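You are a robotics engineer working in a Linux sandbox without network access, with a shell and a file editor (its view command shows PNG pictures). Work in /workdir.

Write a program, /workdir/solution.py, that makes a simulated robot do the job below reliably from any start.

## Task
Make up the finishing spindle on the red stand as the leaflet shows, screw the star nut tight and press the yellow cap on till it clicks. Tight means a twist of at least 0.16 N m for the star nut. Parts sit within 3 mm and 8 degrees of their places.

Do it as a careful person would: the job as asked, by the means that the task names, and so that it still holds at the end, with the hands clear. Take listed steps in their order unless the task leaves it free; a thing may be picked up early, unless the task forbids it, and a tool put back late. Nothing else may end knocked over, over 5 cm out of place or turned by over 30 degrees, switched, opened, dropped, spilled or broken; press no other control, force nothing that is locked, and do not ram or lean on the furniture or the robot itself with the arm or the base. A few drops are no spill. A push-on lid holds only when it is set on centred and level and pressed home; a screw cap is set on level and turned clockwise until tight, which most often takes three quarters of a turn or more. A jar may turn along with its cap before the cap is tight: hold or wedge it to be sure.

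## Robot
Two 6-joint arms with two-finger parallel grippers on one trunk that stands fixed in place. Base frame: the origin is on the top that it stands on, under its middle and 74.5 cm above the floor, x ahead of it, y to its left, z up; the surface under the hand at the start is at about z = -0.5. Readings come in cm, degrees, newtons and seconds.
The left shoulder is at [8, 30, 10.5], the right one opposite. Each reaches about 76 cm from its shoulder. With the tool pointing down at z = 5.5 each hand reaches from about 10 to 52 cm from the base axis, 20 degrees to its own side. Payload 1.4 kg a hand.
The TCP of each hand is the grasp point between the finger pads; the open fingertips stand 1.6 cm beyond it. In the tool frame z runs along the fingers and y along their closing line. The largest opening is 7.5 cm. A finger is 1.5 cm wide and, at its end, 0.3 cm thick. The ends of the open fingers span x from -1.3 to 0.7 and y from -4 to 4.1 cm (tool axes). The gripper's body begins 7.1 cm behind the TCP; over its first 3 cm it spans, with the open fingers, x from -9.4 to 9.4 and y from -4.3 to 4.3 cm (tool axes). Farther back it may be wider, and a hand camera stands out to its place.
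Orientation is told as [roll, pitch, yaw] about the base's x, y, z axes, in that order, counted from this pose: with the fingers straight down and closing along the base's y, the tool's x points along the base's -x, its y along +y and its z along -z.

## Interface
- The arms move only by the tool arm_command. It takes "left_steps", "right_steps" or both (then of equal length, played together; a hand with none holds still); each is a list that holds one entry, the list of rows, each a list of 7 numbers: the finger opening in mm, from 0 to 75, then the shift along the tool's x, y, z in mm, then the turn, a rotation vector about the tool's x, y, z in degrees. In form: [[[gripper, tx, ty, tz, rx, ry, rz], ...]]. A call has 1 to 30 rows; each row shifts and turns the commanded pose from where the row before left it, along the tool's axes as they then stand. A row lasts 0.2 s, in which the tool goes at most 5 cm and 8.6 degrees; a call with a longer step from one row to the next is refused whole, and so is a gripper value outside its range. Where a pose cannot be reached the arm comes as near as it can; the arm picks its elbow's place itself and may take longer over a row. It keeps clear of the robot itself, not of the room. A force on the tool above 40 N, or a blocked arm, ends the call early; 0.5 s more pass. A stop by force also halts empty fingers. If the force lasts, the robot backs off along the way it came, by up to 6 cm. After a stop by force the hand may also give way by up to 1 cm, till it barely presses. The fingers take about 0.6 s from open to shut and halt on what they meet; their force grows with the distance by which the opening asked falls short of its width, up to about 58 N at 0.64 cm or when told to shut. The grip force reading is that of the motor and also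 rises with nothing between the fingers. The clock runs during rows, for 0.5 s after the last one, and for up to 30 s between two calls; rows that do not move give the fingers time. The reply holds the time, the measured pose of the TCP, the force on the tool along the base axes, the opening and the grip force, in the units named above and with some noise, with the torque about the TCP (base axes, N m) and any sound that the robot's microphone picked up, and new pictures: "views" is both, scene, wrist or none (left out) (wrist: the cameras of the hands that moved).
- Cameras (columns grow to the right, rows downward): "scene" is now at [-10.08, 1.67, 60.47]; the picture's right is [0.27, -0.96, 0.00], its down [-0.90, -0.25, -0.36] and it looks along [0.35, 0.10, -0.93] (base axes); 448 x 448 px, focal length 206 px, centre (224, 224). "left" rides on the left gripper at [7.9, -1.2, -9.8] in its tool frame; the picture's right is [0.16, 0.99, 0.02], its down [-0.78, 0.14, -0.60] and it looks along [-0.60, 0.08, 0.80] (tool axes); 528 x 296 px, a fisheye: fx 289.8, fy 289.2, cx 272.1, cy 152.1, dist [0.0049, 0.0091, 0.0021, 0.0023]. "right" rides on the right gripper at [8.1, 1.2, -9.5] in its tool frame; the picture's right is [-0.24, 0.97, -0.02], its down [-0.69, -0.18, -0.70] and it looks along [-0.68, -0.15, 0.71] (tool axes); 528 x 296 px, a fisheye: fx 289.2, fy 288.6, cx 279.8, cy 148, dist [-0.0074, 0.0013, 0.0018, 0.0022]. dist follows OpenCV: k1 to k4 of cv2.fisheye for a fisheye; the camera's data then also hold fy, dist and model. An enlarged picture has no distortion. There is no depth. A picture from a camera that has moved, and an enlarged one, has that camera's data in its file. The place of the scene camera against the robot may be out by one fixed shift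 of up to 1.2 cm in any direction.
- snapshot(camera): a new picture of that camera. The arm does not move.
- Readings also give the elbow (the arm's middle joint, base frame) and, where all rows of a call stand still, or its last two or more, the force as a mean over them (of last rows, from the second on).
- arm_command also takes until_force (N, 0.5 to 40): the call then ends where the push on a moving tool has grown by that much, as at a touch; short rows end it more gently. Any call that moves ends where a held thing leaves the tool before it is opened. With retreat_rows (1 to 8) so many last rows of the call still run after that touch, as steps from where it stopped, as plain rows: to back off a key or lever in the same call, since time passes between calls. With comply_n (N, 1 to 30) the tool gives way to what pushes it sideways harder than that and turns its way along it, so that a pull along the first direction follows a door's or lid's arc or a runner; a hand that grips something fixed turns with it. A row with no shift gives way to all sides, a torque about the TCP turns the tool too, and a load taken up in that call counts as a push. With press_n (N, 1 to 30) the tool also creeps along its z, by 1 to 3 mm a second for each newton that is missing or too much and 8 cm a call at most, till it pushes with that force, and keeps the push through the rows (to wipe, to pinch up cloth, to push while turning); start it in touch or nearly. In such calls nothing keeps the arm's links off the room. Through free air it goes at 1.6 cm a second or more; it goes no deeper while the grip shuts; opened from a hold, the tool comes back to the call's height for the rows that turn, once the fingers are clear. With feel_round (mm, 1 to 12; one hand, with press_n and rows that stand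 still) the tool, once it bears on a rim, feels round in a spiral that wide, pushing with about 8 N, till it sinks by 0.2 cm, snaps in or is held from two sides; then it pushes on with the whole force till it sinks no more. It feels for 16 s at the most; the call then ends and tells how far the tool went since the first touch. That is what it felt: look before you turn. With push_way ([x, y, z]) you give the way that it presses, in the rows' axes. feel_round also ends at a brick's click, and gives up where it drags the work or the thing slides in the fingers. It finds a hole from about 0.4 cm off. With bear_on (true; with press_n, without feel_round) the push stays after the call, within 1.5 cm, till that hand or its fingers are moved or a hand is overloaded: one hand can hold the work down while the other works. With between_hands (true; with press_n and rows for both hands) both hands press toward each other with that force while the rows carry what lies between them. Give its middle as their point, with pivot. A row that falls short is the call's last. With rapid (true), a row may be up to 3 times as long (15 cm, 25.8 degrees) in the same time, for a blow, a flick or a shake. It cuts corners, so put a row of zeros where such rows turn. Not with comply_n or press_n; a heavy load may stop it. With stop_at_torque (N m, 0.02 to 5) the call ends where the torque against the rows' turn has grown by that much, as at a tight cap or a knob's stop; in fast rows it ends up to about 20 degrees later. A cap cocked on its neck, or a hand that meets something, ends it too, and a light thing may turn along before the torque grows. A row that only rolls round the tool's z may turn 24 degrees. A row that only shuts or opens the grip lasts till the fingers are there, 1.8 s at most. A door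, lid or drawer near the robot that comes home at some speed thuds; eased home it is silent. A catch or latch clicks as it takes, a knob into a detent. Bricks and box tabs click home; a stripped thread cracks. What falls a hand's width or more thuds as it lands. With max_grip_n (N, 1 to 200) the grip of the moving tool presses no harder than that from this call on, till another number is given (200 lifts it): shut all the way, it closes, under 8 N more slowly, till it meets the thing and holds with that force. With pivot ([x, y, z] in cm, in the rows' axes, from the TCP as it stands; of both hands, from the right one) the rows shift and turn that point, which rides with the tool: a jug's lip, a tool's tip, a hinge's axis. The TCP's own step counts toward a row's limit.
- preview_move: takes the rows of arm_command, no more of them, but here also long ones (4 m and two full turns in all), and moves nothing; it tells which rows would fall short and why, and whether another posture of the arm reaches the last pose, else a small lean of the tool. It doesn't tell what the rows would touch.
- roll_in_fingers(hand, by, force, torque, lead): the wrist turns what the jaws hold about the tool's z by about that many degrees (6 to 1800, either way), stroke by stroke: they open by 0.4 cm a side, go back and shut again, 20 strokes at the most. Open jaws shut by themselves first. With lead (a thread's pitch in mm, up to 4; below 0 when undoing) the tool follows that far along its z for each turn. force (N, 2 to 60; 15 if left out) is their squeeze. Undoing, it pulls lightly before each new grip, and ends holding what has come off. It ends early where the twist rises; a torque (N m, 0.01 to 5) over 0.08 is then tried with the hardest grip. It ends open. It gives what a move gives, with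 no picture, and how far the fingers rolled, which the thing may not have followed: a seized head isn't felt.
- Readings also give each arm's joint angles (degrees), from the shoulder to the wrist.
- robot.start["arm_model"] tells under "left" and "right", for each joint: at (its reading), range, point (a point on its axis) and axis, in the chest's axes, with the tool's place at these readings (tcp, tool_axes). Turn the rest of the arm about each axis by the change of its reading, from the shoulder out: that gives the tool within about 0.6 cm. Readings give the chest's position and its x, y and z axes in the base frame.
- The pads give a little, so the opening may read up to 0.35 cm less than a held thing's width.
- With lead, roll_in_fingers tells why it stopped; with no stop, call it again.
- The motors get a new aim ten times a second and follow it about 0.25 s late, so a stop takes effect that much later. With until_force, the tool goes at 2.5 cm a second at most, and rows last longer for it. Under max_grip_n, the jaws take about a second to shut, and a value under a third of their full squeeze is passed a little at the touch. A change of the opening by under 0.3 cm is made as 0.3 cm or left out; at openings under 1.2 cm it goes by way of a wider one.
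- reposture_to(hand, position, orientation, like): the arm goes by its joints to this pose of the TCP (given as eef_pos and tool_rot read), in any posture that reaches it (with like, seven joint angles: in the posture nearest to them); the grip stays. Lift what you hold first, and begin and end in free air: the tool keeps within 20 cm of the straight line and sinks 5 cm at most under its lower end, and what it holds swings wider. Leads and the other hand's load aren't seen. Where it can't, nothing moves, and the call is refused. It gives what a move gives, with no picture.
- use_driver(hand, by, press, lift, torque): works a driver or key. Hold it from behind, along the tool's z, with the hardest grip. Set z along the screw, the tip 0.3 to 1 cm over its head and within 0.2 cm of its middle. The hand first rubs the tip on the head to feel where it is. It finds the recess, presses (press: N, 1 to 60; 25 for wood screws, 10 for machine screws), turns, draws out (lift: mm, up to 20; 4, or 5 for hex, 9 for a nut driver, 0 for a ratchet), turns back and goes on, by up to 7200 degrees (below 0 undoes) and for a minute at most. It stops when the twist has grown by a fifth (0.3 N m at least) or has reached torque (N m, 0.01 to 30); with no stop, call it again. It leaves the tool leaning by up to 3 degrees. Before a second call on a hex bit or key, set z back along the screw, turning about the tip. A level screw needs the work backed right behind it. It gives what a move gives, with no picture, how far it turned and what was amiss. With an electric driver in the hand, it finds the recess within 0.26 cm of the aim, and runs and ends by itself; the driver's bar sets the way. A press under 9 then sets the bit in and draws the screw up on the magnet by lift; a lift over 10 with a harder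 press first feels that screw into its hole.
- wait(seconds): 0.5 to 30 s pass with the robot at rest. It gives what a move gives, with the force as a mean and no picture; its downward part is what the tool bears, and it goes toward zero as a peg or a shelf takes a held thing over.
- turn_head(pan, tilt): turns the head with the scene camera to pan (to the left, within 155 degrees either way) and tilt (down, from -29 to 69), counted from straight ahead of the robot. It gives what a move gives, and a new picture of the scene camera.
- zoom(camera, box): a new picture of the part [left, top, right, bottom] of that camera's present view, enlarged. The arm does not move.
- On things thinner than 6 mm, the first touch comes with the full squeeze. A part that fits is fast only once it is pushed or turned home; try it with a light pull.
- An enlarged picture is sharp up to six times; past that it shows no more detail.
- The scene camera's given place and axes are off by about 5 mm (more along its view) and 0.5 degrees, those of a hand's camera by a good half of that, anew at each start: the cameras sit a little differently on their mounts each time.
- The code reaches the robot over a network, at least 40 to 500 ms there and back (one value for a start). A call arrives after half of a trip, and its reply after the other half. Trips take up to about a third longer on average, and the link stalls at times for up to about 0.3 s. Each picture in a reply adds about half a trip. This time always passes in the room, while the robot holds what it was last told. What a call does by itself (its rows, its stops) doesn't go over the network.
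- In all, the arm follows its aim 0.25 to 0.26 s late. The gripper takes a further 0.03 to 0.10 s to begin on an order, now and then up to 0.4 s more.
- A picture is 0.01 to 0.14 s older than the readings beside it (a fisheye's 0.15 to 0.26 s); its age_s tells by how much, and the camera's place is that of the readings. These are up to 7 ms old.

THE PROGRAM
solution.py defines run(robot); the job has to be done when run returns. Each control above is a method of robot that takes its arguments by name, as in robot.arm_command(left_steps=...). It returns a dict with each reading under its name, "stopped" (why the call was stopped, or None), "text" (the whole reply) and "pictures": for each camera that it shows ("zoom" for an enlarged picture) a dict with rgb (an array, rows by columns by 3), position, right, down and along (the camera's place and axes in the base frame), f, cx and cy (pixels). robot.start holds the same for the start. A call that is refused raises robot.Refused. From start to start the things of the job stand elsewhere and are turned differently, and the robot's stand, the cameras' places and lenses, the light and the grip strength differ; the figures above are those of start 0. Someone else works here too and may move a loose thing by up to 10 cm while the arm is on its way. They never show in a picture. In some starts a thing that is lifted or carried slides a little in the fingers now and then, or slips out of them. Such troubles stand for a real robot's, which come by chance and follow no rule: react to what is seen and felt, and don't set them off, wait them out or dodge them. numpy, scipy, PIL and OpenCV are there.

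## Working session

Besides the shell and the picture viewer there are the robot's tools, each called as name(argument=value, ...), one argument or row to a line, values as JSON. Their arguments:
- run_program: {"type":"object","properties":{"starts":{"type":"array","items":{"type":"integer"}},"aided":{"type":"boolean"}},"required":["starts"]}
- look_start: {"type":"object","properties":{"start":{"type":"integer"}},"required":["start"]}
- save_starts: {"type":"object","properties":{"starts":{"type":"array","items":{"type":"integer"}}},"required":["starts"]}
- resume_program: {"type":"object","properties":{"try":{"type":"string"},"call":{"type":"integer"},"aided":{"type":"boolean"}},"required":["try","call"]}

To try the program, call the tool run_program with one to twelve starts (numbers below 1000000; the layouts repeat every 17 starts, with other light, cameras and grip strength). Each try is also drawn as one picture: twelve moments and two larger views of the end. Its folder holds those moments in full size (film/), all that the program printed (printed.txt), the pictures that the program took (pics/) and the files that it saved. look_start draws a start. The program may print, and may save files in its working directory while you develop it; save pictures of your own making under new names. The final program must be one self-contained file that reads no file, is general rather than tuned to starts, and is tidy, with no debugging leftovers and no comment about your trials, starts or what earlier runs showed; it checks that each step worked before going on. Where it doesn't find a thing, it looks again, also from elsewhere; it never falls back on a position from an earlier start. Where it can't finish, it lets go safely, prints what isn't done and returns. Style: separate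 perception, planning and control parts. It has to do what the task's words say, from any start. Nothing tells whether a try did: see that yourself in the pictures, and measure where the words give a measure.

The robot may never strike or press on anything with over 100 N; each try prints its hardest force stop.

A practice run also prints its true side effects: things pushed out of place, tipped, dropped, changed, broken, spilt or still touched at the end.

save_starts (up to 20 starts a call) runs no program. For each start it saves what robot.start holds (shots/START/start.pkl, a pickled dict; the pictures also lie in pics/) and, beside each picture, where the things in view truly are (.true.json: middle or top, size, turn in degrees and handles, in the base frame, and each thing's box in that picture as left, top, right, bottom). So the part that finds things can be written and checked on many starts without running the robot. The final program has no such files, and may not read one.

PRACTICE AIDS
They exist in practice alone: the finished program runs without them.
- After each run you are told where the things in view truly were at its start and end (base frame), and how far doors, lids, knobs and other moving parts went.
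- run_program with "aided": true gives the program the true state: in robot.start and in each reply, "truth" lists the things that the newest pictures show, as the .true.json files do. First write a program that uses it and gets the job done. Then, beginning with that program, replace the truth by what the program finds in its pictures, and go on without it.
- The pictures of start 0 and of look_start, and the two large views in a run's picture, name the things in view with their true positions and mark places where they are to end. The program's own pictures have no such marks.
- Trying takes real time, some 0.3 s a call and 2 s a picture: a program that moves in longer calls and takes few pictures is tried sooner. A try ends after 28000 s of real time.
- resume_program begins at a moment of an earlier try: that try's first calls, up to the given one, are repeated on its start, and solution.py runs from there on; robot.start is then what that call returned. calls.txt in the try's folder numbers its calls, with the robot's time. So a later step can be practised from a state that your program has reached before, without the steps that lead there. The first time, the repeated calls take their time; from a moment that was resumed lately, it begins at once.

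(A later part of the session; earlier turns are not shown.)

```bash
cd /workdir/dev; cat g_planning.py
```

```text
# ======================================================================================
# Planning
# ======================================================================================

OPEN = 7.5
FINGERTIP = np.array([0.55, 0.0, 1.58])
CAMERA_BALL = np.array([8.8, 1.3, -10.8, 1.9])
HOVER = 2.0
THREADED = -6.0
LEEWAYS = [(1.5, 0), (0.7, 8)]


@dataclass
class Grasp:
    """The tool's pose in a frame at the part's underside: z along the bore, x the way the fingers lean.

    Twist is the bearing, in that frame, of a corner of the part's hexagon.
    """

    kind: Kind
    scale: float
    tool: Pose
    twist: float = 0.0

    @classmethod
    def leaning(cls, kind, scale, tilt, twist=0.0):
        R = hand_axes(0, tilt)
        return cls(kind, scale, Pose(np.array(kind.fingertip) * scale - R @ FINGERTIP, R), twist)

    @classmethod
    def seen(cls, kind, sighting, tool):
        z = sighting.pose.axis
        x = unit(np.cross(tool.R[:, 1], z))
        frame = Pose(sighting.pose.p, np.column_stack([x, np.cross(z, x), z])).inverse()
        return cls(kind, sighting.scale, frame @ tool, (frame @ sighting.pose).yaw * (kind is NUT))

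    @property
    def tilt(self):
        return float(np.degrees(np.arctan2(self.tool.axis[0], -self.tool.axis[2])))

    @property
    def width(self):
        return 2 * self.kind.grip_radius * self.scale

    @property
    def opening(self):
        return min(self.width + 1.8, OPEN)

    def at(self, place, azimuth, pivot=0.0):
        """The tool's pose with the part upright at a place, the hand leant over by pivot about the pads."""
        pads = (self.kind.fingertip[2] + self.kind.height) / 2 * self.scale * UP
        return Pose(place, turn(2, azimuth)) @ self.tool.turned([0, -pivot, 0], pads)

    def on(self, pose, azimuth):
        """The tool's pose for a part that need not be upright."""
        return self.at(pose.p, azimuth).turned(np.degrees(np.cross(UP, pose.axis)), pose.p)

    def part(self, tool):
        return Sighting(self.kind.shape, tool @ self.tool.inverse() @ Pose(np.zeros(3), turn(2, self.twist)), self.scale)

    def balls(self):
        radius, height = self.kind.radius * self.scale, self.kind.height * self.scale
        size = min(1.1, height / 2)
        rim = self.tool.inverse()(lifted(polygon(radius - size, 14), size))
        return np.column_stack([rim, np.full(len(rim), size)])


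class Mounting(NamedTuple):
    """How a part goes down the shaft: the hand's azimuth, its pivot about the pads, and the gap at which it lets go."""

    cost: float
    azimuth: float
    pivot: float
    gap: float


def hand_balls(opening, fingertips=True):
    """Balls (x, y, z, radius) that stand for the hand without its camera, in the tool frame."""
    half = opening / 2
    side = [(x, half + y, z, r) for x, y, z, r in [(0, 0.7, -2.5, 0.7), (-2.5, 0.5, -1.2, 0.5), (-0.5, 1.1, -4.7, 1.1),
                                                   (-4.5, 1.1, -3.8, 1.1), (-8, 1.1, -5.5, 1.1)]]
    side += [(0, half + 0.2, 0.9, 0.7)] * fingertips + [(-4.4, 6.3 - half, -6.5, 0.8)]
    side += [(x, y, -7.1, 1.3) for x in (-8.3, -6.4, -4.5, -2.6, -0.7) for y in (0.8, 3.1)]
    middle = [(-8.2, 0, -9.4, 1.5), (-4.4, 0, -11, 2.9), (-4.4, 0, -14, 2.9),
              (1, 0, -11.8, 0.8), (3, 0, -11.6, 1.0), (5.5, 0, -11.3, 1.2)]
    return np.array(side + [(x, -y, z, r) for x, y, z, r in side] + middle)


def arm_balls(hand, q, in_hand):
    """Centres and radii of the balls of one arm at many joint angles: first its links, then what is in_hand."""
    shoulder, elbow, knuckle, wrist, tcp, R = ARMS[hand].chain(q)
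    in_hand = np.vstack([in_hand, CAMERA_BALL * [1, -ARMS[hand].side, 1, 1]])
    links = [shoulder + share * (elbow - shoulder) for share in (0, 0.2, 0.4, 0.6, 0.8)]
    links += [elbow + share * (knuckle - elbow) for share in (0, 0.25, 0.5, 0.75, 1)] + [wrist]
    radii = [5.0, 4.0, 3.8, 3.8, 4.0, 5.5, 7.0, 6.0, 4.5, 4.5, 4.0]
    centres = np.concatenate([np.stack(links, -2), tcp[..., None, :] + in_hand[:, :3] @ R.swapaxes(-1, -2)], -2)
    return centres, np.concatenate([radii, in_hand[:, 3]])


def rod_distance(points, a, b):
    share = np.clip(((points - a) * (b - a)).sum(-1) / ((b - a) ** 2).sum(-1), 0, 1)
    return np.linalg.norm(points - a - share[..., None] * (b - a), axis=-1)


def box_distance(points, low, high):
    beyond = np.maximum(np.asarray(low) - points, points - high)
    return np.linalg.norm(np.maximum(beyond, 0), axis=-1) + np.minimum(beyond.max(-1), 0)


def post_distance(points, top, radius):
    out, over = np.linalg.norm(points[..., :2] - top[:2], axis=-1) - radius, points[..., 2] - top[2]
    return np.hypot(np.maximum(out, 0), np.maximum(over, 0)) + np.minimum(np.maximum(out, over), 0)


class Planner:
    """Plans for one arm, among the known things and beside the other arm at its joint angles."""

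    MAST = np.array([[3.4, 0.0, 0.0], [-19.0, 0.0, 61.0]])
    OWN_ROOM = (-3, -0.5, 1.3, 4, 100), (-2, 0.4, 0.7, 2.5, 100)
    STATIONS = [(16, 30, 42), (26, 31, 46), (38, 32, 52), (26, 14, 20), (38, 14, 25)]

    def __init__(self, world, hand, other_joints=None, target=None):
        self.world, self.hand, self.kin, self.target = world, hand, ARMS[hand], target
        self.other = None
        if other_joints is not None:
            self.other = ARMS[HANDS[hand == "left"]].chain(other_joints)

    def room(self, q, in_hand):
        """The clearance of the arm at each of many joint angles.

        The robot itself keeps clear of its own body, so a doubtful clearance from that counts as tight, not as none.
        """
        world, scale = self.world, self.world.scale
        centres, radii = arm_balls(self.hand, q, in_hand)
        hand = centres[..., 11:, :]
        body = [rod_distance(hand, centres[..., :1, :], centres[..., 5:6, :]) - 3.9]
        body += [box_distance(hand - kin.base, [-2.3, -9.8, -5], [2.3, 9.8, 5.6]) for kin in ARMS.values()]
        body += [post_distance(hand, kin.base + 12 * UP, 4) for kin in ARMS.values()]
        own = (np.min(body, 0) - np.maximum(radii[11:], 1.9)).min(-1)
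        centres, radii = centres[..., 3:, :], radii[3:]
        mast = np.minimum(rod_distance(centres, *self.MAST) - 1.7, post_distance(centres, 5.2 * UP, 4.5))
        own = np.interp(np.minimum(own, (mast - np.maximum(radii, 1.9)).min(-1)), *self.OWN_ROOM)
        gaps = [centres[..., 2] - world.table,
                post_distance(centres, world.tip, 0.5), post_distance(centres, world.tip - 3.5 * UP, 1.0),
                box_distance(world.stand.inverse()(centres), [-7.5, -7.5, 0], [7.5, 7.5, 1.9]),
                post_distance(centres, world.seat, max([4.0] + [kind.radius for kind in world.stack]))]
        for part in world.loose:
            if part is not self.target:
                gaps.append(post_distance(centres, part.pose.p + part.kind.height * scale * UP, part.kind.radius + 0.3))
        if world.leaflet:
            size = world.leaflet.scale * LEAFLET_SIZE
            gaps.append(box_distance(world.leaflet.pose.inverse()(centres), [-size[0] / 2, 0, -1], size * [0.5, 1, 1]) - 1)
        if self.other:
            shoulder, elbow, _, wrist, tcp, R = self.other
            gaps += [rod_distance(centres, a, b) - radius for a, b, radius in
                     [(shoulder, elbow, 5), (elbow, wrist, 8), (wrist, tcp, 9), (wrist, tcp + R @ [9, 0, -11], 4)]]
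        return np.nan_to_num(np.minimum((np.min(gaps, 0) - radii).min(-1), own), nan=-9.0)

    def strain(self, poses, in_hand):
        """How awkward each tool pose is: zero if roomy and well within reach, infinite if impossible."""
        q = self.kin.along(poses)
        room, margin = self.room(q, in_hand), self.kin.margin(q)
        cost = 2 * np.maximum(2.5 - room, 0) ** 2 + 40 * np.maximum(0.7 - room, 0) + (np.maximum(18 - margin, 0) / 4) ** 2
        cost += (np.maximum(55 - q[:, 2], 0) / 12) ** 2 + (q[:, 4] / 30) ** 2 + (q[:, 5] / 70) ** 2
        return np.where((room > 0.4) & (margin > 3), cost, np.inf)

    def azimuths(self, place, step=10):
        return bearing(place - self.kin.base) + np.arange(-120, 121, step)

    def station(self, swing, radius, height, tilt):
        return Pose(self.kin.base + radius * heading(swing) + height * UP, hand_axes(swing, tilt))

    def route(self, start, goal, in_hand, berth=1.5):
        """Joint angles to pass through from start to goal, giving all things a berth where there is room; or None."""
        if not np.isfinite(goal).all():
            return None
        vias = []
        for q in (start, goal):
            end = self.kin.pose(q)
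            vias += [end.shifted(shift) for shift in (5 * UP, 12 * UP, -6 * end.axis, 5 * heading(q[0]) + 2 * UP)]
            vias += [self.station(q[0], *where) for where in self.STATIONS]
        nodes = self.kin.along(vias)
        nodes = np.vstack([start, goal, nodes[(self.kin.margin(nodes) > 5) & (self.room(nodes, in_hand) > 0.5)]])
        limits = np.minimum(self.room(nodes, in_hand) - 0.3, 0.5)
        limits[1] = max(limits[1], -0.3)
        costs = np.zeros((len(nodes),) * 2)
        for i, j in itertools.combinations(range(len(nodes)), 2):
            length = np.linalg.norm((nodes[j] - nodes[i]) * [1, 1, 1, 0.5, 0.5, 0.3]) + 5
            room = self.room(np.linspace(nodes[i], nodes[j], int(length / 2) + 1), in_hand)
            if room.min() > min(limits[i], limits[j]):
                costs[i, j] = length + (4 * np.maximum(berth + 1.5 - room, 0) ** 2 + 100 * np.maximum(berth - room, 0)).sum()
            if (i, j) == (0, 1) and room.min() > berth + 1 and costs[i, j] < length + 60:
                return [goal]
        before = shortest_path(costs, directed=False, indices=1, return_predecessors=True)[1]
        way, node = [], 0
        while before[node] >= 0:
            node = before[node]
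            way.append(nodes[node])
        return way or None

    def shaft_poses(self, grasp, mounting):
        """The tool's poses over the tip, with the part threaded, leant over there, and where it lets go."""
        _, azimuth, pivot, gap = mounting
        end = self.world.seat + gap * UP
        threaded = np.maximum(self.world.tip + THREADED * UP, end)
        return [grasp.at(self.world.tip + HOVER * UP, azimuth), grasp.at(threaded, azimuth),
                grasp.at(threaded, azimuth, pivot), grasp.at(end, azimuth, pivot)]

    def lowerings(self, grasp, azimuth):
        """Ways to take a part down the shaft from one side.

        The hand's plate stops at the spindle's tip, so for a low seat the hand first leans over about its pads.
        """
        world, balls = self.world, hand_balls(grasp.opening, fingertips=False)
        threaded = max(world.tip[2] + THREADED - world.seat[2], 0.5)
        entry = self.strain(self.shaft_poses(grasp, Mounting(0, azimuth, 0, threaded))[:2], balls).max()
        if entry == np.inf or grasp.kind in (NUT, CAP):
            return [Mounting(entry, azimuth, 0.0, threaded * (grasp.kind is not CAP))]
        gaps, options = np.append(np.arange(0.5, min(threaded, 8.1), 0.75), threaded), []
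        for pivot in [0.0] + [tilt - grasp.tilt for tilt in (50, 56, 62, 66) if grasp.tilt < tilt and threaded > 3]:
            strains = self.strain([grasp.at(world.seat + gap * UP, azimuth, pivot) for gap in gaps], balls)
            costs = entry + np.maximum.accumulate(strains[::-1])[::-1] / 2 + pivot / 15
            costs += np.where(gaps < 8.1, 0.5 * gaps ** 2, np.inf)
            options.append(Mounting(costs.min(), azimuth, pivot, gaps[costs.argmin()]))
        return options

    def mountings(self, grasp):
        """Ways to put a held part on the spindle, best first."""
        azimuths = self.azimuths(self.world.tip, 15)[3:-3]
        if grasp.kind in WHEELS:
            middle = azimuths.mean()
            azimuths = middle + wrap(self.world.stand.yaw - grasp.twist - middle, 60) + np.array([-60, 0, 60])
        return sorted(mounting for azimuth in azimuths for mounting in self.lowerings(grasp, azimuth))

    def grasp_cost(self, grasp):
        return ((grasp.tilt - grasp.kind.tilt) / 8) ** 2 + self.mountings(grasp)[0].cost

    def best_grasp(self, kind):
        """The cost and the grasp for mounting a part that can be taken in any way."""
        grasps = [Grasp.leaning(kind, self.world.scale, tilt) for tilt in range(26, 51, 4)]
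        return min(((self.grasp_cost(grasp), grasp) for grasp in grasps), key=itemgetter(0))

    def regrip(self, kind, place):
        """How to take hold of a part on the spindle: (cost, grasp, azimuth). A nut needs room for a sixth of a turn."""
        azimuths, options = self.azimuths(place), []
        if kind in WHEELS:
            azimuths = azimuths[::6] + wrap(self.world.stand.yaw - azimuths[0], 60)
        for tilt in range(22, 67, 4):
            grasp = Grasp.leaning(kind, self.world.scale, tilt)
            balls = hand_balls(grasp.opening, fingertips=False)
            stations = [(self.world.tip + HOVER * UP, 0), (place, 0)] + [(place, -32), (place, 32)] * (kind is NUT)
            costs = sum(self.strain([grasp.at(at, a + swerve) for a in azimuths], balls) for at, swerve in stations)
            options.append((costs.min() + ((tilt - kind.tilt) / 8) ** 2, grasp, azimuths[costs.argmin()]))
        return min(options, key=itemgetter(0))

    def table_costs(self, grasp, pose, azimuths):
        balls, tools = hand_balls(grasp.opening, fingertips=False), [(grasp.on(pose, a), heading(a)) for a in azimuths]
        *low, over, behind = (self.strain([tool.shifted(z * UP - back * ahead) for tool, ahead in tools], balls)
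                              for z, back in [(0, 0), (3, 0), (6.5, 0), (6.5, 5)])
        return np.max([*low, np.minimum(over, behind + 2)], 0)

    def picks(self, part, to_mount=True):
        """Ways to take a part off the table, to mount it or just to move it, best first: (cost, grasp, azimuth)."""
        azimuths, options = self.azimuths(part.pose.p), []
        if part.kind.six_sided:
            azimuths = azimuths[::6] + wrap(part.pose.yaw - azimuths[0], 60)
        repeats = sum((hand == self.hand) * (np.abs(azimuths - azimuth) < 25) for hand, azimuth in part.approaches)
        for tilt in range(10 if to_mount else -26, 58, 4):
            grasp = Grasp.leaning(part.kind, self.world.scale, tilt)
            costs = self.table_costs(grasp, part.pose, azimuths) + 4 * repeats
            if not to_mount:
                costs += ((tilt - 20) / 16) ** 2
            elif costs.min() < np.inf:
                costs += self.grasp_cost(grasp)
            options += [(costs[i], grasp, azimuths[i]) for i in costs.argsort()[:5] if costs[i] < np.inf]
        return sorted(options, key=itemgetter(0))

    def setting_down(self, grasp, place):
        """The cost and the hand's azimuth for putting a held part on the table."""
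        azimuths = self.azimuths(place)
        costs = self.table_costs(grasp, Pose(place), azimuths)
        return costs.min(), azimuths[costs.argmin()]

    def viewpoints(self, poses, lens, points, in_hand, grasp=None):
        """Those of some tool poses that can be had, first the one from which the hand's camera sees the points best."""
        costs = self.strain(poses, in_hand) + np.arange(len(poses)) / len(poses)
        for i, pose in enumerate(poses):
            view = lens.seen_from(pose @ lens.pose)
            pixels = view.project(points)
            border = np.minimum(pixels, view.size - pixels).min(1)
            costs[i] += (np.maximum(30 - border, 0) ** 2).mean() / 30
            costs[i] += 60 * np.mean([self.world.hides(point, view.pose.p) for point in points])
            if grasp:
                held = grasp.part(pose).pose.inverse()
                costs[i] += 60 * np.mean(~grasp.kind.shape.visible(held(points), held(view.pose.p)))
        return [poses[i] for i in costs.argsort() if costs[i] < np.inf]
```

```bash
cd /workdir/dev; cat h_control.py z_dev.py
```

```text
# ======================================================================================
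# Control
# ======================================================================================


class Trouble(Exception):
    """A step did not work."""


class Link:
    """The robot, with its newest readings and what it has heard."""

    def __init__(self, robot):
        self.robot, self.readings, self.sounds = robot, robot.start, []

    def call(self, control, **arguments):
        try:
            reply = getattr(self.robot, control)(**arguments)
        except self.robot.Refused as refusal:
            raise Trouble(f"{control} was refused: {refusal}") from refusal
        if "left_eef_pos" in reply:
            self.readings = reply
            self.sounds += [line for line in reply["text"].splitlines() if line.startswith("heard")]
        return reply

    def heard_click(self):
        return any(word in sound for sound in self.sounds for word in ("snap", "click"))

    def zoom(self, camera, view, pixel, half):
        half = int(np.clip(half, 37, view.size.min() / 2 - 1))
        u, v = np.clip(pixel, half, view.size - 1 - half).astype(int).tolist()
        return View(self.call("zoom", camera=camera, box=[u - half, v - half, u + half, v + half])["pictures"]["zoom"])


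class Head:
    """The scene camera. Its views are placed as the calibration has it, once there is one."""

    TILT = 62

    def __init__(self, link):
        self.link, self.calibration, self.pan, self.whole = link, None, None, None

    def placed(self, view):
        return view.seen_from(view.pose.shifted(self.calibration.scene_shift())) if self.calibration else view

    def face(self, pan):
        if pan != self.pan:
            self.whole = View(self.link.call("turn_head", pan=float(pan), tilt=self.TILT)["pictures"]["scene"])
            self.pan = pan
        return self.placed(self.whole)

    def look(self, points, margin, pan=0):
        """An enlarged picture of some points with a margin (cm) around them."""
        view, middle = self.face(pan), np.mean(points, 0)
        pixels = view.project(points)
        low, high = pixels.min(0), pixels.max(0)
        half = (high - low).max() / 2 + margin * view.pixels_per_cm(middle)
        return self.placed(self.link.zoom("scene", view, (low + high) / 2, half))


class Arm:
    """One arm. Friction makes each joint stop short of its order, so orders lead by the lag last seen that way."""

    FRICTION = np.array([0.5, 1.0, 1.1, 1.3, 0.9, 0.7])
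    BACKLASH = np.array([0.16, 0.04, 0.03, 0.1, 0.18, 0.1])
    STIFFNESS = np.radians([80, 80, 80, 10, 10, 10])
    NOTICED = np.array([0.06, 0.06, 0.06, 0.15, 0.15, 0.4])

    def __init__(self, link, hand, calibration):
        self.link, self.hand, self.kin, self.calibration = link, hand, ARMS[hand], calibration
        self.goal = self.order = self.motors()
        self.side = np.zeros(6)
        self.lags = np.array([-self.FRICTION, self.FRICTION])
        self.opening, self.grasp, self.bumps = OPEN, None, 0
        view = View(link.robot.start["pictures"][hand])
        self.mount = self.kin.pose(self.order).inverse() @ view.pose
        fingers = sight_fingers(view.seen_from(self.mount), self.reading("grip_width"))
        self.lens = view.seen_from(self.mount.shifted(-fingers.pose.p))

    def reading(self, name):
        return self.link.readings[f"{self.hand}_{name}"]

    def motors(self):
        R = Rotation.from_euler("xyz", self.reading("tool_rot"), degrees=True).as_matrix() @ TOOL_DOWN
        return self.kin.joints(np.array(self.reading("eef_pos")), R)

    def true(self, q):
        return q + self.calibration.joint_error(self.hand, q)

    def slack(self):
        return self.BACKLASH * self.side

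    @property
    def joints(self):
        return self.true(self.motors() - self.slack())

    @property
    def pose(self):
        return self.kin.pose(self.joints)

    @property
    def aim(self):
        return self.kin.pose(self.true(self.goal))

    @property
    def miss(self):
        return self.pose.p - self.aim.p

    @property
    def holding(self):
        return bool(self.grasp) and self.reading("grip_width") > 0.7 * self.grasp.width

    def balls(self):
        balls = hand_balls(self.reading("grip_width"))
        return np.vstack([balls, self.grasp.balls()]) if self.grasp else balls

    def lead(self):
        return self.slack() + self.lags[0] + (self.lags[1] - self.lags[0]) * (self.side + 1) / 2

    def rows(self, orders, length=4.8, angle=8.3):
        rows, last = [], self.kin.pose(self.order)
        for order in orders:
            for pose in last.steps_to(self.kin.pose(order), length, angle):
                step, last = last.inverse() @ pose, pose
                rows.append([10.0 * float(self.opening), *(10 * step.p).tolist(), *to_rotvec(step.R).tolist()])
        return rows

    def send(self, orders, **options):
        orders = np.clip(orders, self.kin.low, self.kin.high)
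        rows, self.order = self.rows(orders), orders[-1]
        for first in range(0, len(rows), 30):
            reply = self.link.call("arm_command", **{f"{self.hand}_steps": [rows[first:first + 30]]}, **options)
            if reply["stopped"] or "out of reach" in reply["text"]:
                self.bumps += "blocked" in (reply["stopped"] or "")
                self.rest()
                raise Trouble(f"the {self.hand} arm did not finish a move: {reply['stopped'] or 'out of reach'}")

    def rest(self):
        """Order the arm to just where it is; returns whether the robot took that, as it won't close to its body."""
        self.goal, self.side = self.motors(), np.zeros(6)
        self.order = np.clip(self.goal, self.kin.low, self.kin.high)
        pose = self.kin.pose(self.order)
        try:
            self.link.call("reposture_to", hand=self.hand, position=pose.p.tolist(), like=list(self.reading("joint angles")),
                           orientation=Rotation.from_matrix(pose.R @ TOOL_DOWN).as_euler("xyz", degrees=True).tolist())
        except Trouble:
            return False
        self.goal = self.motors()
        return True

    def can_follow(self, path):
        """Whether the robot's own checks let the arm pass through these true joint angles."""
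        if not np.isfinite(path).all():
            return False
        rows = self.rows(path - self.calibration.joint_error(self.hand, path), 1e3, 1e3)
        try:
            return "short" not in self.link.call("preview_move", **{f"{self.hand}_steps": [rows]})["text"]
        except Trouble:
            return False

    def follow(self, path, free=True, extra=0.0, **options):
        """Pass through true joint angles, a row for each. A move that ends in free air renews the lags."""
        if not np.isfinite(path).all():
            raise Trouble(f"a pose is beyond the {self.hand} arm's reach")
        orders = []
        for q in path - self.calibration.joint_error(self.hand, path):
            self.side, self.goal = np.clip(self.side + 12 * (q - self.goal), -1, 1), q
            orders.append(q + self.lead() + extra)
        self.send(orders + orders[-1:] * 2, **options)
        if free:
            self.renew_lags()

    def renew_lags(self):
        lag = np.clip(self.order - self.motors(), -3.5 * self.FRICTION, 3.5 * self.FRICTION)
        self.lags = np.where([self.side == -1, self.side == 1], lag, self.lags)

    def move(self, target, speed=1.5, **options):
        self.follow(self.kin.along(self.aim.steps_to(target, speed, 3 * speed)), **options)

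    def swing(self, way):
        path = [self.true(self.goal)]
        for q in way:
            shares = np.linspace(0, 1, int(np.abs((q - path[-1]) / [4, 3, 4, 5, 5, 6]).max()) + 4)[1:, None]
            path += list(path[-1] + (q - path[-1]) * (shares - np.sin(2 * np.pi * shares) / 10))
        self.follow(np.array(path))
        if np.linalg.norm(self.miss) > 3.5:
            raise Trouble(f"the {self.hand} arm did not get where it was sent")

    def settle(self, tolerance):
        for _ in range(8):
            error = self.goal + self.slack() - self.motors()
            if np.linalg.norm(self.miss * [1, 1, 0.5]) < tolerance and np.abs(error).max() < 1:
                return
            self.side = np.where(np.abs(error) > self.NOTICED, np.sign(error), self.side)
            self.send([self.goal + self.lead()] * 2)
            self.renew_lags()

    def press(self, point, force):
        """Bear down on a point with about this force."""
        q = self.true(self.goal)
        self.follow(q[None], free=False, extra=self.kin.torques(q, point, -force * UP) / self.STIFFNESS)

    def grip(self, opening, force=200):
        self.opening = opening
        self.send([self.order], max_grip_n=force)
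        return self.reading("grip_width")

    def look(self, point, size):
        """An enlarged picture, about size across, of the surroundings of a point."""
        view = self.lens.seen_from(self.pose @ self.lens.pose)
        half = view.f[0] * np.arctan2(size / 2, np.linalg.norm(point - view.pose.p))
        return self.link.zoom(self.hand, view, view.project(point), half).seen_from(view.pose)

    def learn(self, sighting, landmark, spread):
        """Calibrate by a sighting just made; it is returned as it lies after that."""
        seen, eye, world = self.pose.inverse() @ sighting.pose, self.lens.pose.p, self.calibration.world
        self.calibration.learn(self.hand, self.motors() - self.slack(), eye, seen, landmark, spread)
        seen = Pose(eye + (seen.p - eye) * world.scale / sighting.scale, seen.R)
        return replace(sighting, pose=self.pose @ seen, scale=world.scale)


# ---- dev hooks
import pickle, time, os, traceback
np.set_printoptions(precision=2,suppress=True,linewidth=200)
DEV={'n':0,'calls':0,'rec':[],'link':None}
def log(*a):
    with open('log.txt','a') as f: f.write(' '.join(str(round(x,2) if isinstance(x,float) else x) for x in a)+'\n')
START=int(os.getcwd().split('start')[-1]) if 'start' in os.getcwd() else -1
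def hook(owner,name):
    def deco(fn):
        d=globals() if owner is None else None;orig=d[name] if d else getattr(owner,name)
        def w(*a,**k): return fn(orig,*a,**k)
        d.__setitem__(name,w) if d else setattr(owner,name,w)
    return deco
@hook(Link,'call')
def _(o,s,c,**k):
    DEV['link']=s;r=o(s,c,**k);DEV['calls']+=1
    x=[x for x in r['text'].split('\n') if not x.startswith(('left_','right_','clock','chest','head','left joints','right joints','hardest','stops so','every row'))]
    if x and c not in('zoom','snapshot','turn_head'): log('    <',DEV['calls'],c,*x)
    return r
def show(a,tag):
    log('  %s %s #%d t%.0f'%(a.hand[0],tag,DEV['calls'],a.link.readings['clock']),a.pose.p,'miss',a.miss,'g',a.reading('grip_width'),'lag',a.order-a.motors(),''.join('-0+'[int(x)+1] for x in a.side),*(('F',a.reading('contact_force'),'M',a.reading('moment')) if DEV.get('F') else ()))
for _n in ('move','swing','settle','grip'):
    @hook(Arm,_n)
    def _(o,s,*a,_n=_n,**k):
        r=o(s,*a,**k);show(s,_n);return r
@hook(None,'search')
def _(o,view,guesses,*a,**k):
    s=o(view,guesses,*a,**k);DEV['n']+=1;g=guesses[len(guesses)//2];im=view.rgb.copy()
    for u,v in Edges(view).trace(s)[1]: cv2.circle(im,(int(u+.5),int(v+.5)),1,(0,255,0),-1)
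    cv2.imwrite('s%03d.jpg'%DEV['n'],im[...,::-1])
    log('    sight',DEV['n'],'#%d'%DEV['calls'],'off',s.pose.p-g.pose.p,'lean',np.degrees(s.pose.axis[:2]),'yaw %.1f (%.1f) sup %.2f'%(s.pose.yaw,wrap(s.pose.yaw-g.pose.yaw),s.support))
    DEV['rec'].append(dict(n=DEV['n'],call=DEV['calls'],cam=(view.pose.p,view.pose.R),guess=(g.pose.p,g.pose.R),found=(s.pose.p,s.pose.R),scale=s.scale,sup=s.support,by=[f.name for f in traceback.extract_stack()][-6:]))
    return s
@hook(Calibration,'learn')
def _(o,s,*a): o(s,*a);log('    cal',s.values[:4],'%.3f'%s.values[4],s.values[5:].reshape(2,-1)[HANDS.index(a[0])])
@hook(Fitter,'see_held')
def _(o,s):
    g=o(s);log('    held tilt %.1f twist %.1f'%(g.tilt,wrap(g.twist,60)),'tip',g.tool(FINGERTIP),'roll %.1f'%np.degrees(g.tool.R[2,1]));return g
@hook(Surveyor,'close_up')
def _(o,s,p,*a):
    r=o(s,p,*a);log('   close_up',p.kind.name,p.pose.p,'yaw %.0f like %.2f'%(p.pose.yaw%60,r),*(['PROPPED',p.pose.axis] if p.propped else []));p.propped and log('NOTE propped');return r
@hook(Surveyor,'height_on_spindle')
def _(o,s,k,e):
    r=o(s,k,e);log('   on_spindle',k.name,r);return r
@hook(None,'sight_on_spindle')
def _(o,view,k,w):
    s=o(view,k,w);im=view.rgb.copy();DEV['n']+=1
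    for u,v in Edges(view).trace(s)[1]: cv2.circle(im,(int(u+.5),int(v+.5)),1,(0,255,0),-1)
    cv2.imwrite('s%03d.jpg'%DEV['n'],im[...,::-1]);log('    sight',DEV['n'],'on spindle',s.pose.p-w.seat,'lean',np.degrees(s.pose.axis[:2]),'sup %.2f'%s.support);dump((view,k,w),'on%03d.pkl'%DEV['n']);return s
@hook(Job,'best_pick')
def _(o,s,p,m):
    r=o(s,p,m);log('   best_pick',m,*([r[0],r[1].arm.hand,r[2].pose.p,'tilt',r[3].tilt,'az',r[4]] if r[1] else []));return r
@hook(Job,'fit')
def _(o,s,k):
    log('=====',k.name,'t%.0f'%DEV['link'].readings['clock']);checkpoint(s);return o(s,k)
@hook(Fitter,'twist')
def _(o,s,*a):
    DEV['F']=True;r=o(s,*a);log('   TWIST',r);return r
@hook(Arm,'press')
def _(o,s,p,n): o(s,p,n);show(s,'press %d'%n)
def print(*a): log('PRINT',*a)
def tr(name,near=None):
    r=DEV['link'].call('snapshot',camera='scene');ts=[t for t in r.get('truth',[]) if name in t['name']]
    if not ts:
        for h in HANDS: ts+=[t for t in DEV['link'].call('snapshot',camera=h).get('truth',[]) if name in t['name']]
    t=max(ts,key=lambda t:t['centre'][2]) if ts else None
    log('      T',*([t['centre'],t['yaw'],t['tilt'],t['foot_top_z']] if t else []));return t
def _table():
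    t={id(v):k for k,v in globals().items() if isinstance(v,(type,Kind,Shape))};t[id(DEV['link'])]='@link';return t
def dump(obj,name):
    t=_table()
    class P(pickle.Pickler):
        def persistent_id(s,o): return t.get(id(o))
    P(open(name,'wb')).dump(obj)
def undump(name,link):
    class U(pickle.Unpickler):
        def persistent_load(s,k): return link if k=='@link' else globals()[k]
    return U(open(name,'rb')).load()
def checkpoint(obj): dump(obj,'ck%d.pkl'%DEV['calls']);log('CHECKPOINT',DEV['calls']);pickle.dump(DEV['rec'],open('sights.pkl','wb'))
```

```bash
cd /workdir/dev; cat i_job.py
```

```text
# ======================================================================================
# The job
# ======================================================================================


class Fitter:
    """What one arm can do on the bench."""

    PARKED = (10, -40, 105, 42, 0, 0)
    TIGHT = 0.3
    NUT_GRIP = 15

    def __init__(self, arm, other, world):
        self.arm, self.other, self.world = arm, other, world

    def planner(self, target=None):
        return Planner(self.world, self.arm.hand, self.other.joints, target)

    def way_to(self, pose):
        arm = self.arm
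        return self.planner().route(arm.joints, arm.kin.joints(pose.p, pose.R), arm.balls(), 1.5 + min(arm.bumps, 3))

    def can_visit(self, poses, leeway=0.0):
        """Whether the robot's own checks let the hand travel to the first of a few poses, and all round the others."""
        way = self.way_to(poses[0])
        if not way:
            return False
        legs = [np.linspace(a, b, 16 // len(way) + 1)[1:] for a, b in itertools.pairwise([self.arm.joints] + way)]
        shifts = lifted(polygon(leeway, 4, bearing(poses[-1].p - self.arm.kin.base)), 0)
        rounds = [pose.shifted(shift) for i, shift in enumerate(shifts) for pose in poses[1:][::(-1) ** i]]
        return self.arm.can_follow(np.vstack(legs + [self.arm.kin.along(poses[:1] + rounds)]))

    def can_take(self, part, grasp, azimuth, leeway):
        self.arm.opening = grasp.opening
        return self.can_visit([grasp.on(part.pose, azimuth).shifted(height * UP) for height in (5, 3, 0)], leeway)

    def plan_mounting(self):
        planner, grasp = self.planner(), self.arm.grasp
        options = sorted((mounting.cost + risk, leeway, mounting) for mounting in planner.mountings(grasp)
                         for leeway, risk in LEEWAYS if mounting.cost < np.inf)
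        for _, leeway, mounting in options[:30]:
            if self.can_visit(planner.shaft_poses(grasp, mounting), leeway):
                return mounting
        raise Trouble(f"the {grasp.kind.name} cannot be put on as it is held")

    def travel(self, pose):
        for _ in range(2):
            in_step = self.arm.rest()
            way = self.way_to(pose)
            if not way:
                raise Trouble(f"the {self.arm.hand} arm has no free way")
            self.arm.swing(way)
            if in_step:
                return

    def park(self, swing=0):
        """Draw the arm up and back, where it hides little of the bench; swing turns it outwards."""
        q = np.array(self.PARKED, float)
        q[0] = (q[0] + swing) * self.arm.kin.side
        for _ in range(4):
            if np.abs(self.arm.joints - q).max() < 8:
                return
            with suppress(Trouble):
                self.travel(self.arm.kin.pose(q))
        raise Trouble(f"the {self.arm.hand} arm cannot be drawn back")

    def go_and_face(self, poses, points):
        poses = self.planner().viewpoints(poses, self.arm.lens, points, self.arm.balls(), self.arm.grasp)
        if not poses:
            raise Trouble(f"the {self.arm.hand} hand has no place to look from")
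        self.travel(next((pose for pose in poses[:12] if self.can_visit([pose])), poses[0]))

    def spindle_points(self):
        return self.world.tip + np.vstack([lifted(polygon(1.5, 6), z) for z in (0.5, -2, -4.5)])

    def see_spindle(self, doubt):
        """Where the spindle's tip is for this hand as it now stands."""
        arm, world = self.arm, self.world
        guess = Sighting(spindle_shape(world.stack), Pose(world.tip, world.stand.R), world.scale)
        spins = range(0, 60, 6) if NUT in world.stack else (0,)
        found = sight_close(arm.look(world.tip - 2.5 * UP, 7.5 + 2 * doubt), guess, doubt, spins)
        if found.support < 0.35:
            raise Trouble("the hand's camera does not make out the spindle")
        return arm.learn(found, world.tip, Calibration.ON_SHAFT if len(world.stack) < 6 else Calibration.ON_STACK).pose

    def study_spindle(self):
        """Sight the spindle from several sides, which shows how far the arm's joints are out; returns whether it did."""
        world, seen = self.world, False
        radial = bearing(world.tip - self.arm.kin.base)
        for swerve, tilt, back, aside in [(0, 36, 5, 0), (25, 44, 1, 0), (0, 34, 1, 6), (0, 34, 1, -6), (-25, 44, 1, 0)]:
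            with suppress(Trouble):
                self.go_and_face([Pose(world.tip + turn(2, azimuth) @ [-back - more, aside, 3.5 if seen else 5.5],
                                       hand_axes(azimuth, tilt + lean))
                                  for azimuth in (radial + swerve, radial + swerve / 2)
                                  for more in (0, 4) for lean in (0, -6, 8)], self.spindle_points())
                self.see_spindle(1.2 if seen else 3.0)
                seen = True
        self.park()
        return seen

    def look_down_on(self, place):
        poses = [Pose(place, hand_axes(azimuth, tilt)) @ Pose(np.array([distance / 2 - 3, 0, -distance]))
                 for distance, tilt in [(22, 15), (17, 5), (13, -5)] for azimuth in self.planner().azimuths(place, 20)]
        self.arm.opening = OPEN
        self.go_and_face(poses, place + lifted(polygon(6, 8), 0))
        return self.arm.look(place, 32)

    def see_part(self, part, pose, doubt):
        """How a loose part, expected at about this pose, lies for this hand as it now stands."""
        arm, kind = self.arm, part.kind
        view = arm.look(pose.p + kind.height / 2 * UP, 2 * (kind.radius + doubt) + 0.5)
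        spins = (-10, 0, 10) if kind is NUT and doubt > 1 else (0,)
        found = sight_close(view, Sighting(kind.shape, pose, self.world.scale), doubt, spins)
        if found.support < 0.4:
            self.world.forget(part)
            raise Trouble(f"the {kind.name} is not where it was seen")
        found = sight_bore(view, found) if kind in WHEELS else found
        return found.pose if part.propped else arm.learn(found, part.pose.p, Calibration.ON_TABLE).pose.upright()

    def check_hold(self):
        if not self.arm.holding:
            raise Trouble(f"the {self.arm.grasp.kind.name} is not in the fingers")

    def see_held(self):
        """Renew the grasp by where the part now sits in the fingers."""
        arm, kind = self.arm, self.arm.grasp.kind
        self.check_hold()
        guess = arm.grasp.part(arm.pose)
        view = arm.look(guess.point(kind.height / 2), 2 * kind.radius + 2.5)
        found = sight_held(view, replace(guess, scale=self.world.scale), arm.pose.R[:, 1])
        if found.support < 0.25:
            raise Trouble(f"the {kind.name} does not sit in the fingers as it should")
        arm.grasp = Grasp.seen(kind, found, arm.pose)
        return arm.grasp

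    def pick(self, part, grasp, azimuth):
        arm, kind = self.arm, part.kind
        part.approaches.append((arm.hand, azimuth))
        arm.grip(grasp.opening)
        self.go_and_face([grasp.at(part.pose.p + height * UP - back * heading(azimuth), azimuth, pivot)
                          for pivot in (0, -8, -16, 10, 20) for height, back in [(6.5, 0), (6.5, 2.5), (6.5, 5), (5, 0)]],
                         part.pose.p + lifted(polygon(kind.grip_radius + 2, 8), kind.height - 0.8))
        pose = part.pose
        for doubt, height in ((3.0, 2.0), (0.8, 0.8)):
            pose = self.see_part(part, pose, doubt)
            if kind.six_sided:
                azimuth += wrap(pose.yaw - azimuth, 60)
                part.pose, part.turn_known = Pose(part.pose.p, pose.R), True
                if self.planner(part).table_costs(grasp, part.pose, [azimuth])[0] == np.inf:
                    raise Trouble(f"the {kind.name} cannot be taken from this side")
            arm.move(grasp.on(pose, azimuth).shifted(height * UP))
        arm.settle(0.15)
        arm.move(grasp.on(pose, azimuth), 0.5, free=False)
        self.take(grasp, kind.force)
        self.world.forget(part)
        arm.move(grasp.on(pose, azimuth).shifted(3 * UP), 1.0)
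        self.see_held()

    def take(self, grasp, force):
        if abs(self.arm.grip(0, force) - grasp.width) > 0.65:
            self.arm.grip(grasp.opening)
            raise Trouble(f"the fingers did not close on the {grasp.kind.name}")
        self.arm.grasp = grasp

    def let_go(self):
        grasp, self.arm.grasp = self.arm.grasp, None
        self.arm.grip(grasp.opening)

    def set_down(self, place):
        arm, grasp = self.arm, self.arm.grasp
        _, azimuth = self.planner().setting_down(grasp, place)
        self.travel(grasp.at(place + 5 * UP, azimuth))
        arm.move(grasp.at(place, azimuth), 0.7, free=False)
        self.let_go()
        self.world.loose.append(Part(grasp.kind, Pose(place, turn(2, azimuth + grasp.twist))))
        arm.move(grasp.at(place + 5 * UP, azimuth))

    def come_clear(self):
        """After a mishap, rise off the table or the spindle. Fingers that have lost their part open first."""
        arm, world = self.arm, self.world
        if arm.grasp and not arm.holding:
            self.let_go()
        at_spindle = np.linalg.norm((arm.pose.p - world.tip)[:2]) < 3
        rise = (world.tip[2] + 3 if at_spindle else world.table + 6) + 3 * arm.holding - arm.pose.p[2]
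        if rise > 1:
            arm.rest()
            arm.move(arm.aim.shifted(rise * UP))

    def put_down_here(self):
        """Lower the held part until it meets something, and let go."""
        arm = self.arm
        with suppress(Trouble):
            arm.rest()
            arm.move(arm.aim.shifted((self.world.table - arm.grasp.part(arm.pose).pose.p[2]) * UP), 0.5, until_force=8)
        with suppress(Trouble):
            self.let_go()
            arm.move(arm.aim.shifted(5 * UP))

    def hover(self):
        """Bring the held part upright over the spindle's tip; returns the tip and how to go on."""
        arm, world, mounting = self.arm, self.world, self.plan_mounting()
        grasp, azimuth = arm.grasp, mounting.azimuth
        if grasp.kind in WHEELS:
            poses = [grasp.at(world.tip + 2.5 * UP + turn(2, azimuth) @ [-back, aside, 0], azimuth, pivot)
                     for back in (1, 4) for pivot in (0, -7) for aside in (7, -7, 8.5, -8.5, 10, -10, 12, -12)]
        else:
            poses = [grasp.at(world.tip + HOVER * UP, azimuth)]
        self.go_and_face(poses, self.spindle_points())
        tip = self.see_spindle(1.0).p
        arm.move(grasp.at(tip + HOVER * UP, azimuth))
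        if grasp.kind not in WHEELS:
            tip = self.see_spindle(0.5).p
        grasp = self.see_held()
        if grasp.kind in WHEELS:
            azimuth += wrap(world.stand.yaw - grasp.twist - azimuth, 60)
        arm.move(grasp.at(tip + UP, azimuth), 0.5)
        arm.settle(0.08 if grasp.kind in (NUT, CAP) else 0.15)
        return tip, mounting._replace(azimuth=azimuth)

    def lower(self, tip, azimuth, depth, pivot=0.0):
        """Lower the held part until its underside is at depth from the tip; returns by how much it fell short."""
        target = self.arm.grasp.at(tip + depth * UP, azimuth, pivot)
        with suppress(Trouble):
            self.arm.move(target, 0.7, free=False)
        self.check_hold()
        return self.arm.pose.p[2] - target.p[2]

    def thread(self):
        """Slip the held part over the spindle's tip; returns the tip and how to go on.

        A narrow bore may land on the tip's rim. It is then lifted and set down again, a little elsewhere each time.
        """
        arm, kind = self.arm, self.arm.grasp.kind
        depth, entered = (-1.5, -0.65) if kind is CAP else (-1.8, -0.8)
        for spread in (0.03, 0.05, 0.08):
            tip, mounting = self.hover()
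            grasp, azimuth, drift = arm.grasp, mounting.azimuth, np.zeros(3)
            for touch in range(10 if kind in (NUT, CAP) else 2):
                spot = tip + spread * touch ** 0.5 * heading(137.5 * touch) - drift
                if depth + self.lower(spot, azimuth, depth) < entered:
                    if abs(self.see_held().tilt - grasp.tilt) < 12:
                        arm.grasp = grasp
                        return tip, mounting
                    break
                drift += (arm.miss * [1, 1, 0] - drift) / (touch + 1.5)
                arm.move(grasp.at(spot + 0.6 * UP, azimuth), 0.7)
            arm.move(grasp.at(tip + 3 * UP, azimuth))
            self.see_held()
        raise Trouble(f"the {kind.name} does not go over the spindle's tip")

    def slide_down(self, tip, mounting):
        """Take a threaded part down the shaft to its seat, let go and come off the spindle."""
        arm, world, (_, azimuth, pivot, gap) = self.arm, self.world, mounting
        grasp, end = arm.grasp, world.seat[2] + gap - world.tip[2]
        entered = max(THREADED, end)
        try:
            for swerve in (0, 3, -3, 6, -6, 10, -10, 16, -16, 30, -30):
                if self.lower(tip, azimuth + swerve, entered) < 1.5:
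                    azimuth += swerve
                    break
            for depth in np.linspace(entered, end, int((entered - end) / 4) + 2) if end < entered else ():
                if self.lower(tip, azimuth, depth, pivot) > 4.5:
                    break
        finally:
            self.let_go()
            for depth, lean in [(entered, pivot), (HOVER, pivot / 2)]:
                arm.move(grasp.at(tip + depth * UP, azimuth, lean))

    def mount(self):
        self.slide_down(*self.thread())

    @contextmanager
    def around(self, grasp, place, azimuth):
        """Sight a part that is on the spindle and yield its pose; afterwards let go and come off the spindle."""
        arm, world, kind = self.arm, self.world, grasp.kind
        arm.grip(grasp.opening)
        over = grasp.at(world.tip + HOVER * UP, azimuth)
        self.travel(over)
        view = arm.look(place + kind.height / 2 * UP, 2 * kind.radius + 3)
        found = sight_close(view, Sighting(kind.shape, Pose(place), world.scale), 1.2, range(0, 60, 6 if kind is NUT else 60))
        if found.support < 0.35:
            raise Trouble(f"the hand's camera does not make out the {kind.name} on the spindle")
        try:
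            yield found.pose
        finally:
            arm.rest()
            arm.grasp = None
            arm.grip(grasp.opening)
            arm.move(arm.aim.shifted(UP))
            arm.move(over)

    def twist(self, grasp, place, start):
        """Grip the nut and turn it a little, slowly; returns the largest twist (N m) that it took."""
        arm = self.arm
        arm.move(grasp.at(place + 0.5 * UP, start + 5))
        arm.move(grasp.at(place, start + 5))
        arm.settle(0.2)
        arm.move(grasp.at(place, start))
        idle, moments = arm.reading("moment")[2], []
        self.take(grasp, self.NUT_GRIP)
        for angle in range(2, 11, 2):
            arm.move(grasp.at(place, start - angle), free=False)
            moments.append(arm.reading("moment")[2])
        return max(moments) - idle

    def tighten(self, grasp, place, azimuth):
        """Run the nut down in strokes of a sixth of a turn until it stops, then measure the twist that it takes."""
        arm, end = self.arm, azimuth - 30
        for _ in range(5):
            with self.around(grasp, place, azimuth) as nut:
                place = np.append(nut.p[:2], self.world.seat[2] + 0.45)
                if self.twist(grasp, place, azimuth + 3 + wrap(nut.yaw - azimuth - 3, 60)) > self.TIGHT:
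                    return
                with suppress(Trouble):
                    for _ in range(50):
                        arm.move(grasp.at(place, end), 2.6, free=False, stop_at_torque=self.TIGHT)
                        self.let_go()
                        arm.move(grasp.at(place, end + 60), 2.6)
                        self.take(grasp, self.NUT_GRIP)
        raise Trouble("the star nut does not come tight")

    def press_home(self, grasp, place, azimuth):
        """Press the cap down, harder and harder, until it clicks."""
        arm = self.arm
        with self.around(grasp, place, azimuth) as cap:
            arm.move(grasp.at(cap.p + 0.3 * UP, azimuth), 0.7)
            arm.settle(0.12)
            self.take(grasp, 40)
            arm.move(grasp.at(cap.p - 0.5 * UP, azimuth), 0.7, free=False)
            for force in range(4, 35, 3):
                arm.press(cap.p, force)
                if arm.link.heard_click():
                    return
        raise Trouble("the cap did not click")

    def reseat(self, grasp, place, azimuth):
        """Take hold of a part that hangs on the spindle and work it down."""
        with self.around(grasp, place, azimuth) as part:
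            self.arm.move(grasp.at(part.p, azimuth), 0.7)
            self.take(grasp, grasp.kind.force)
            self.slide_down(np.append(part.p[:2], self.world.tip[2]), min(self.planner().lowerings(grasp, azimuth)))
```

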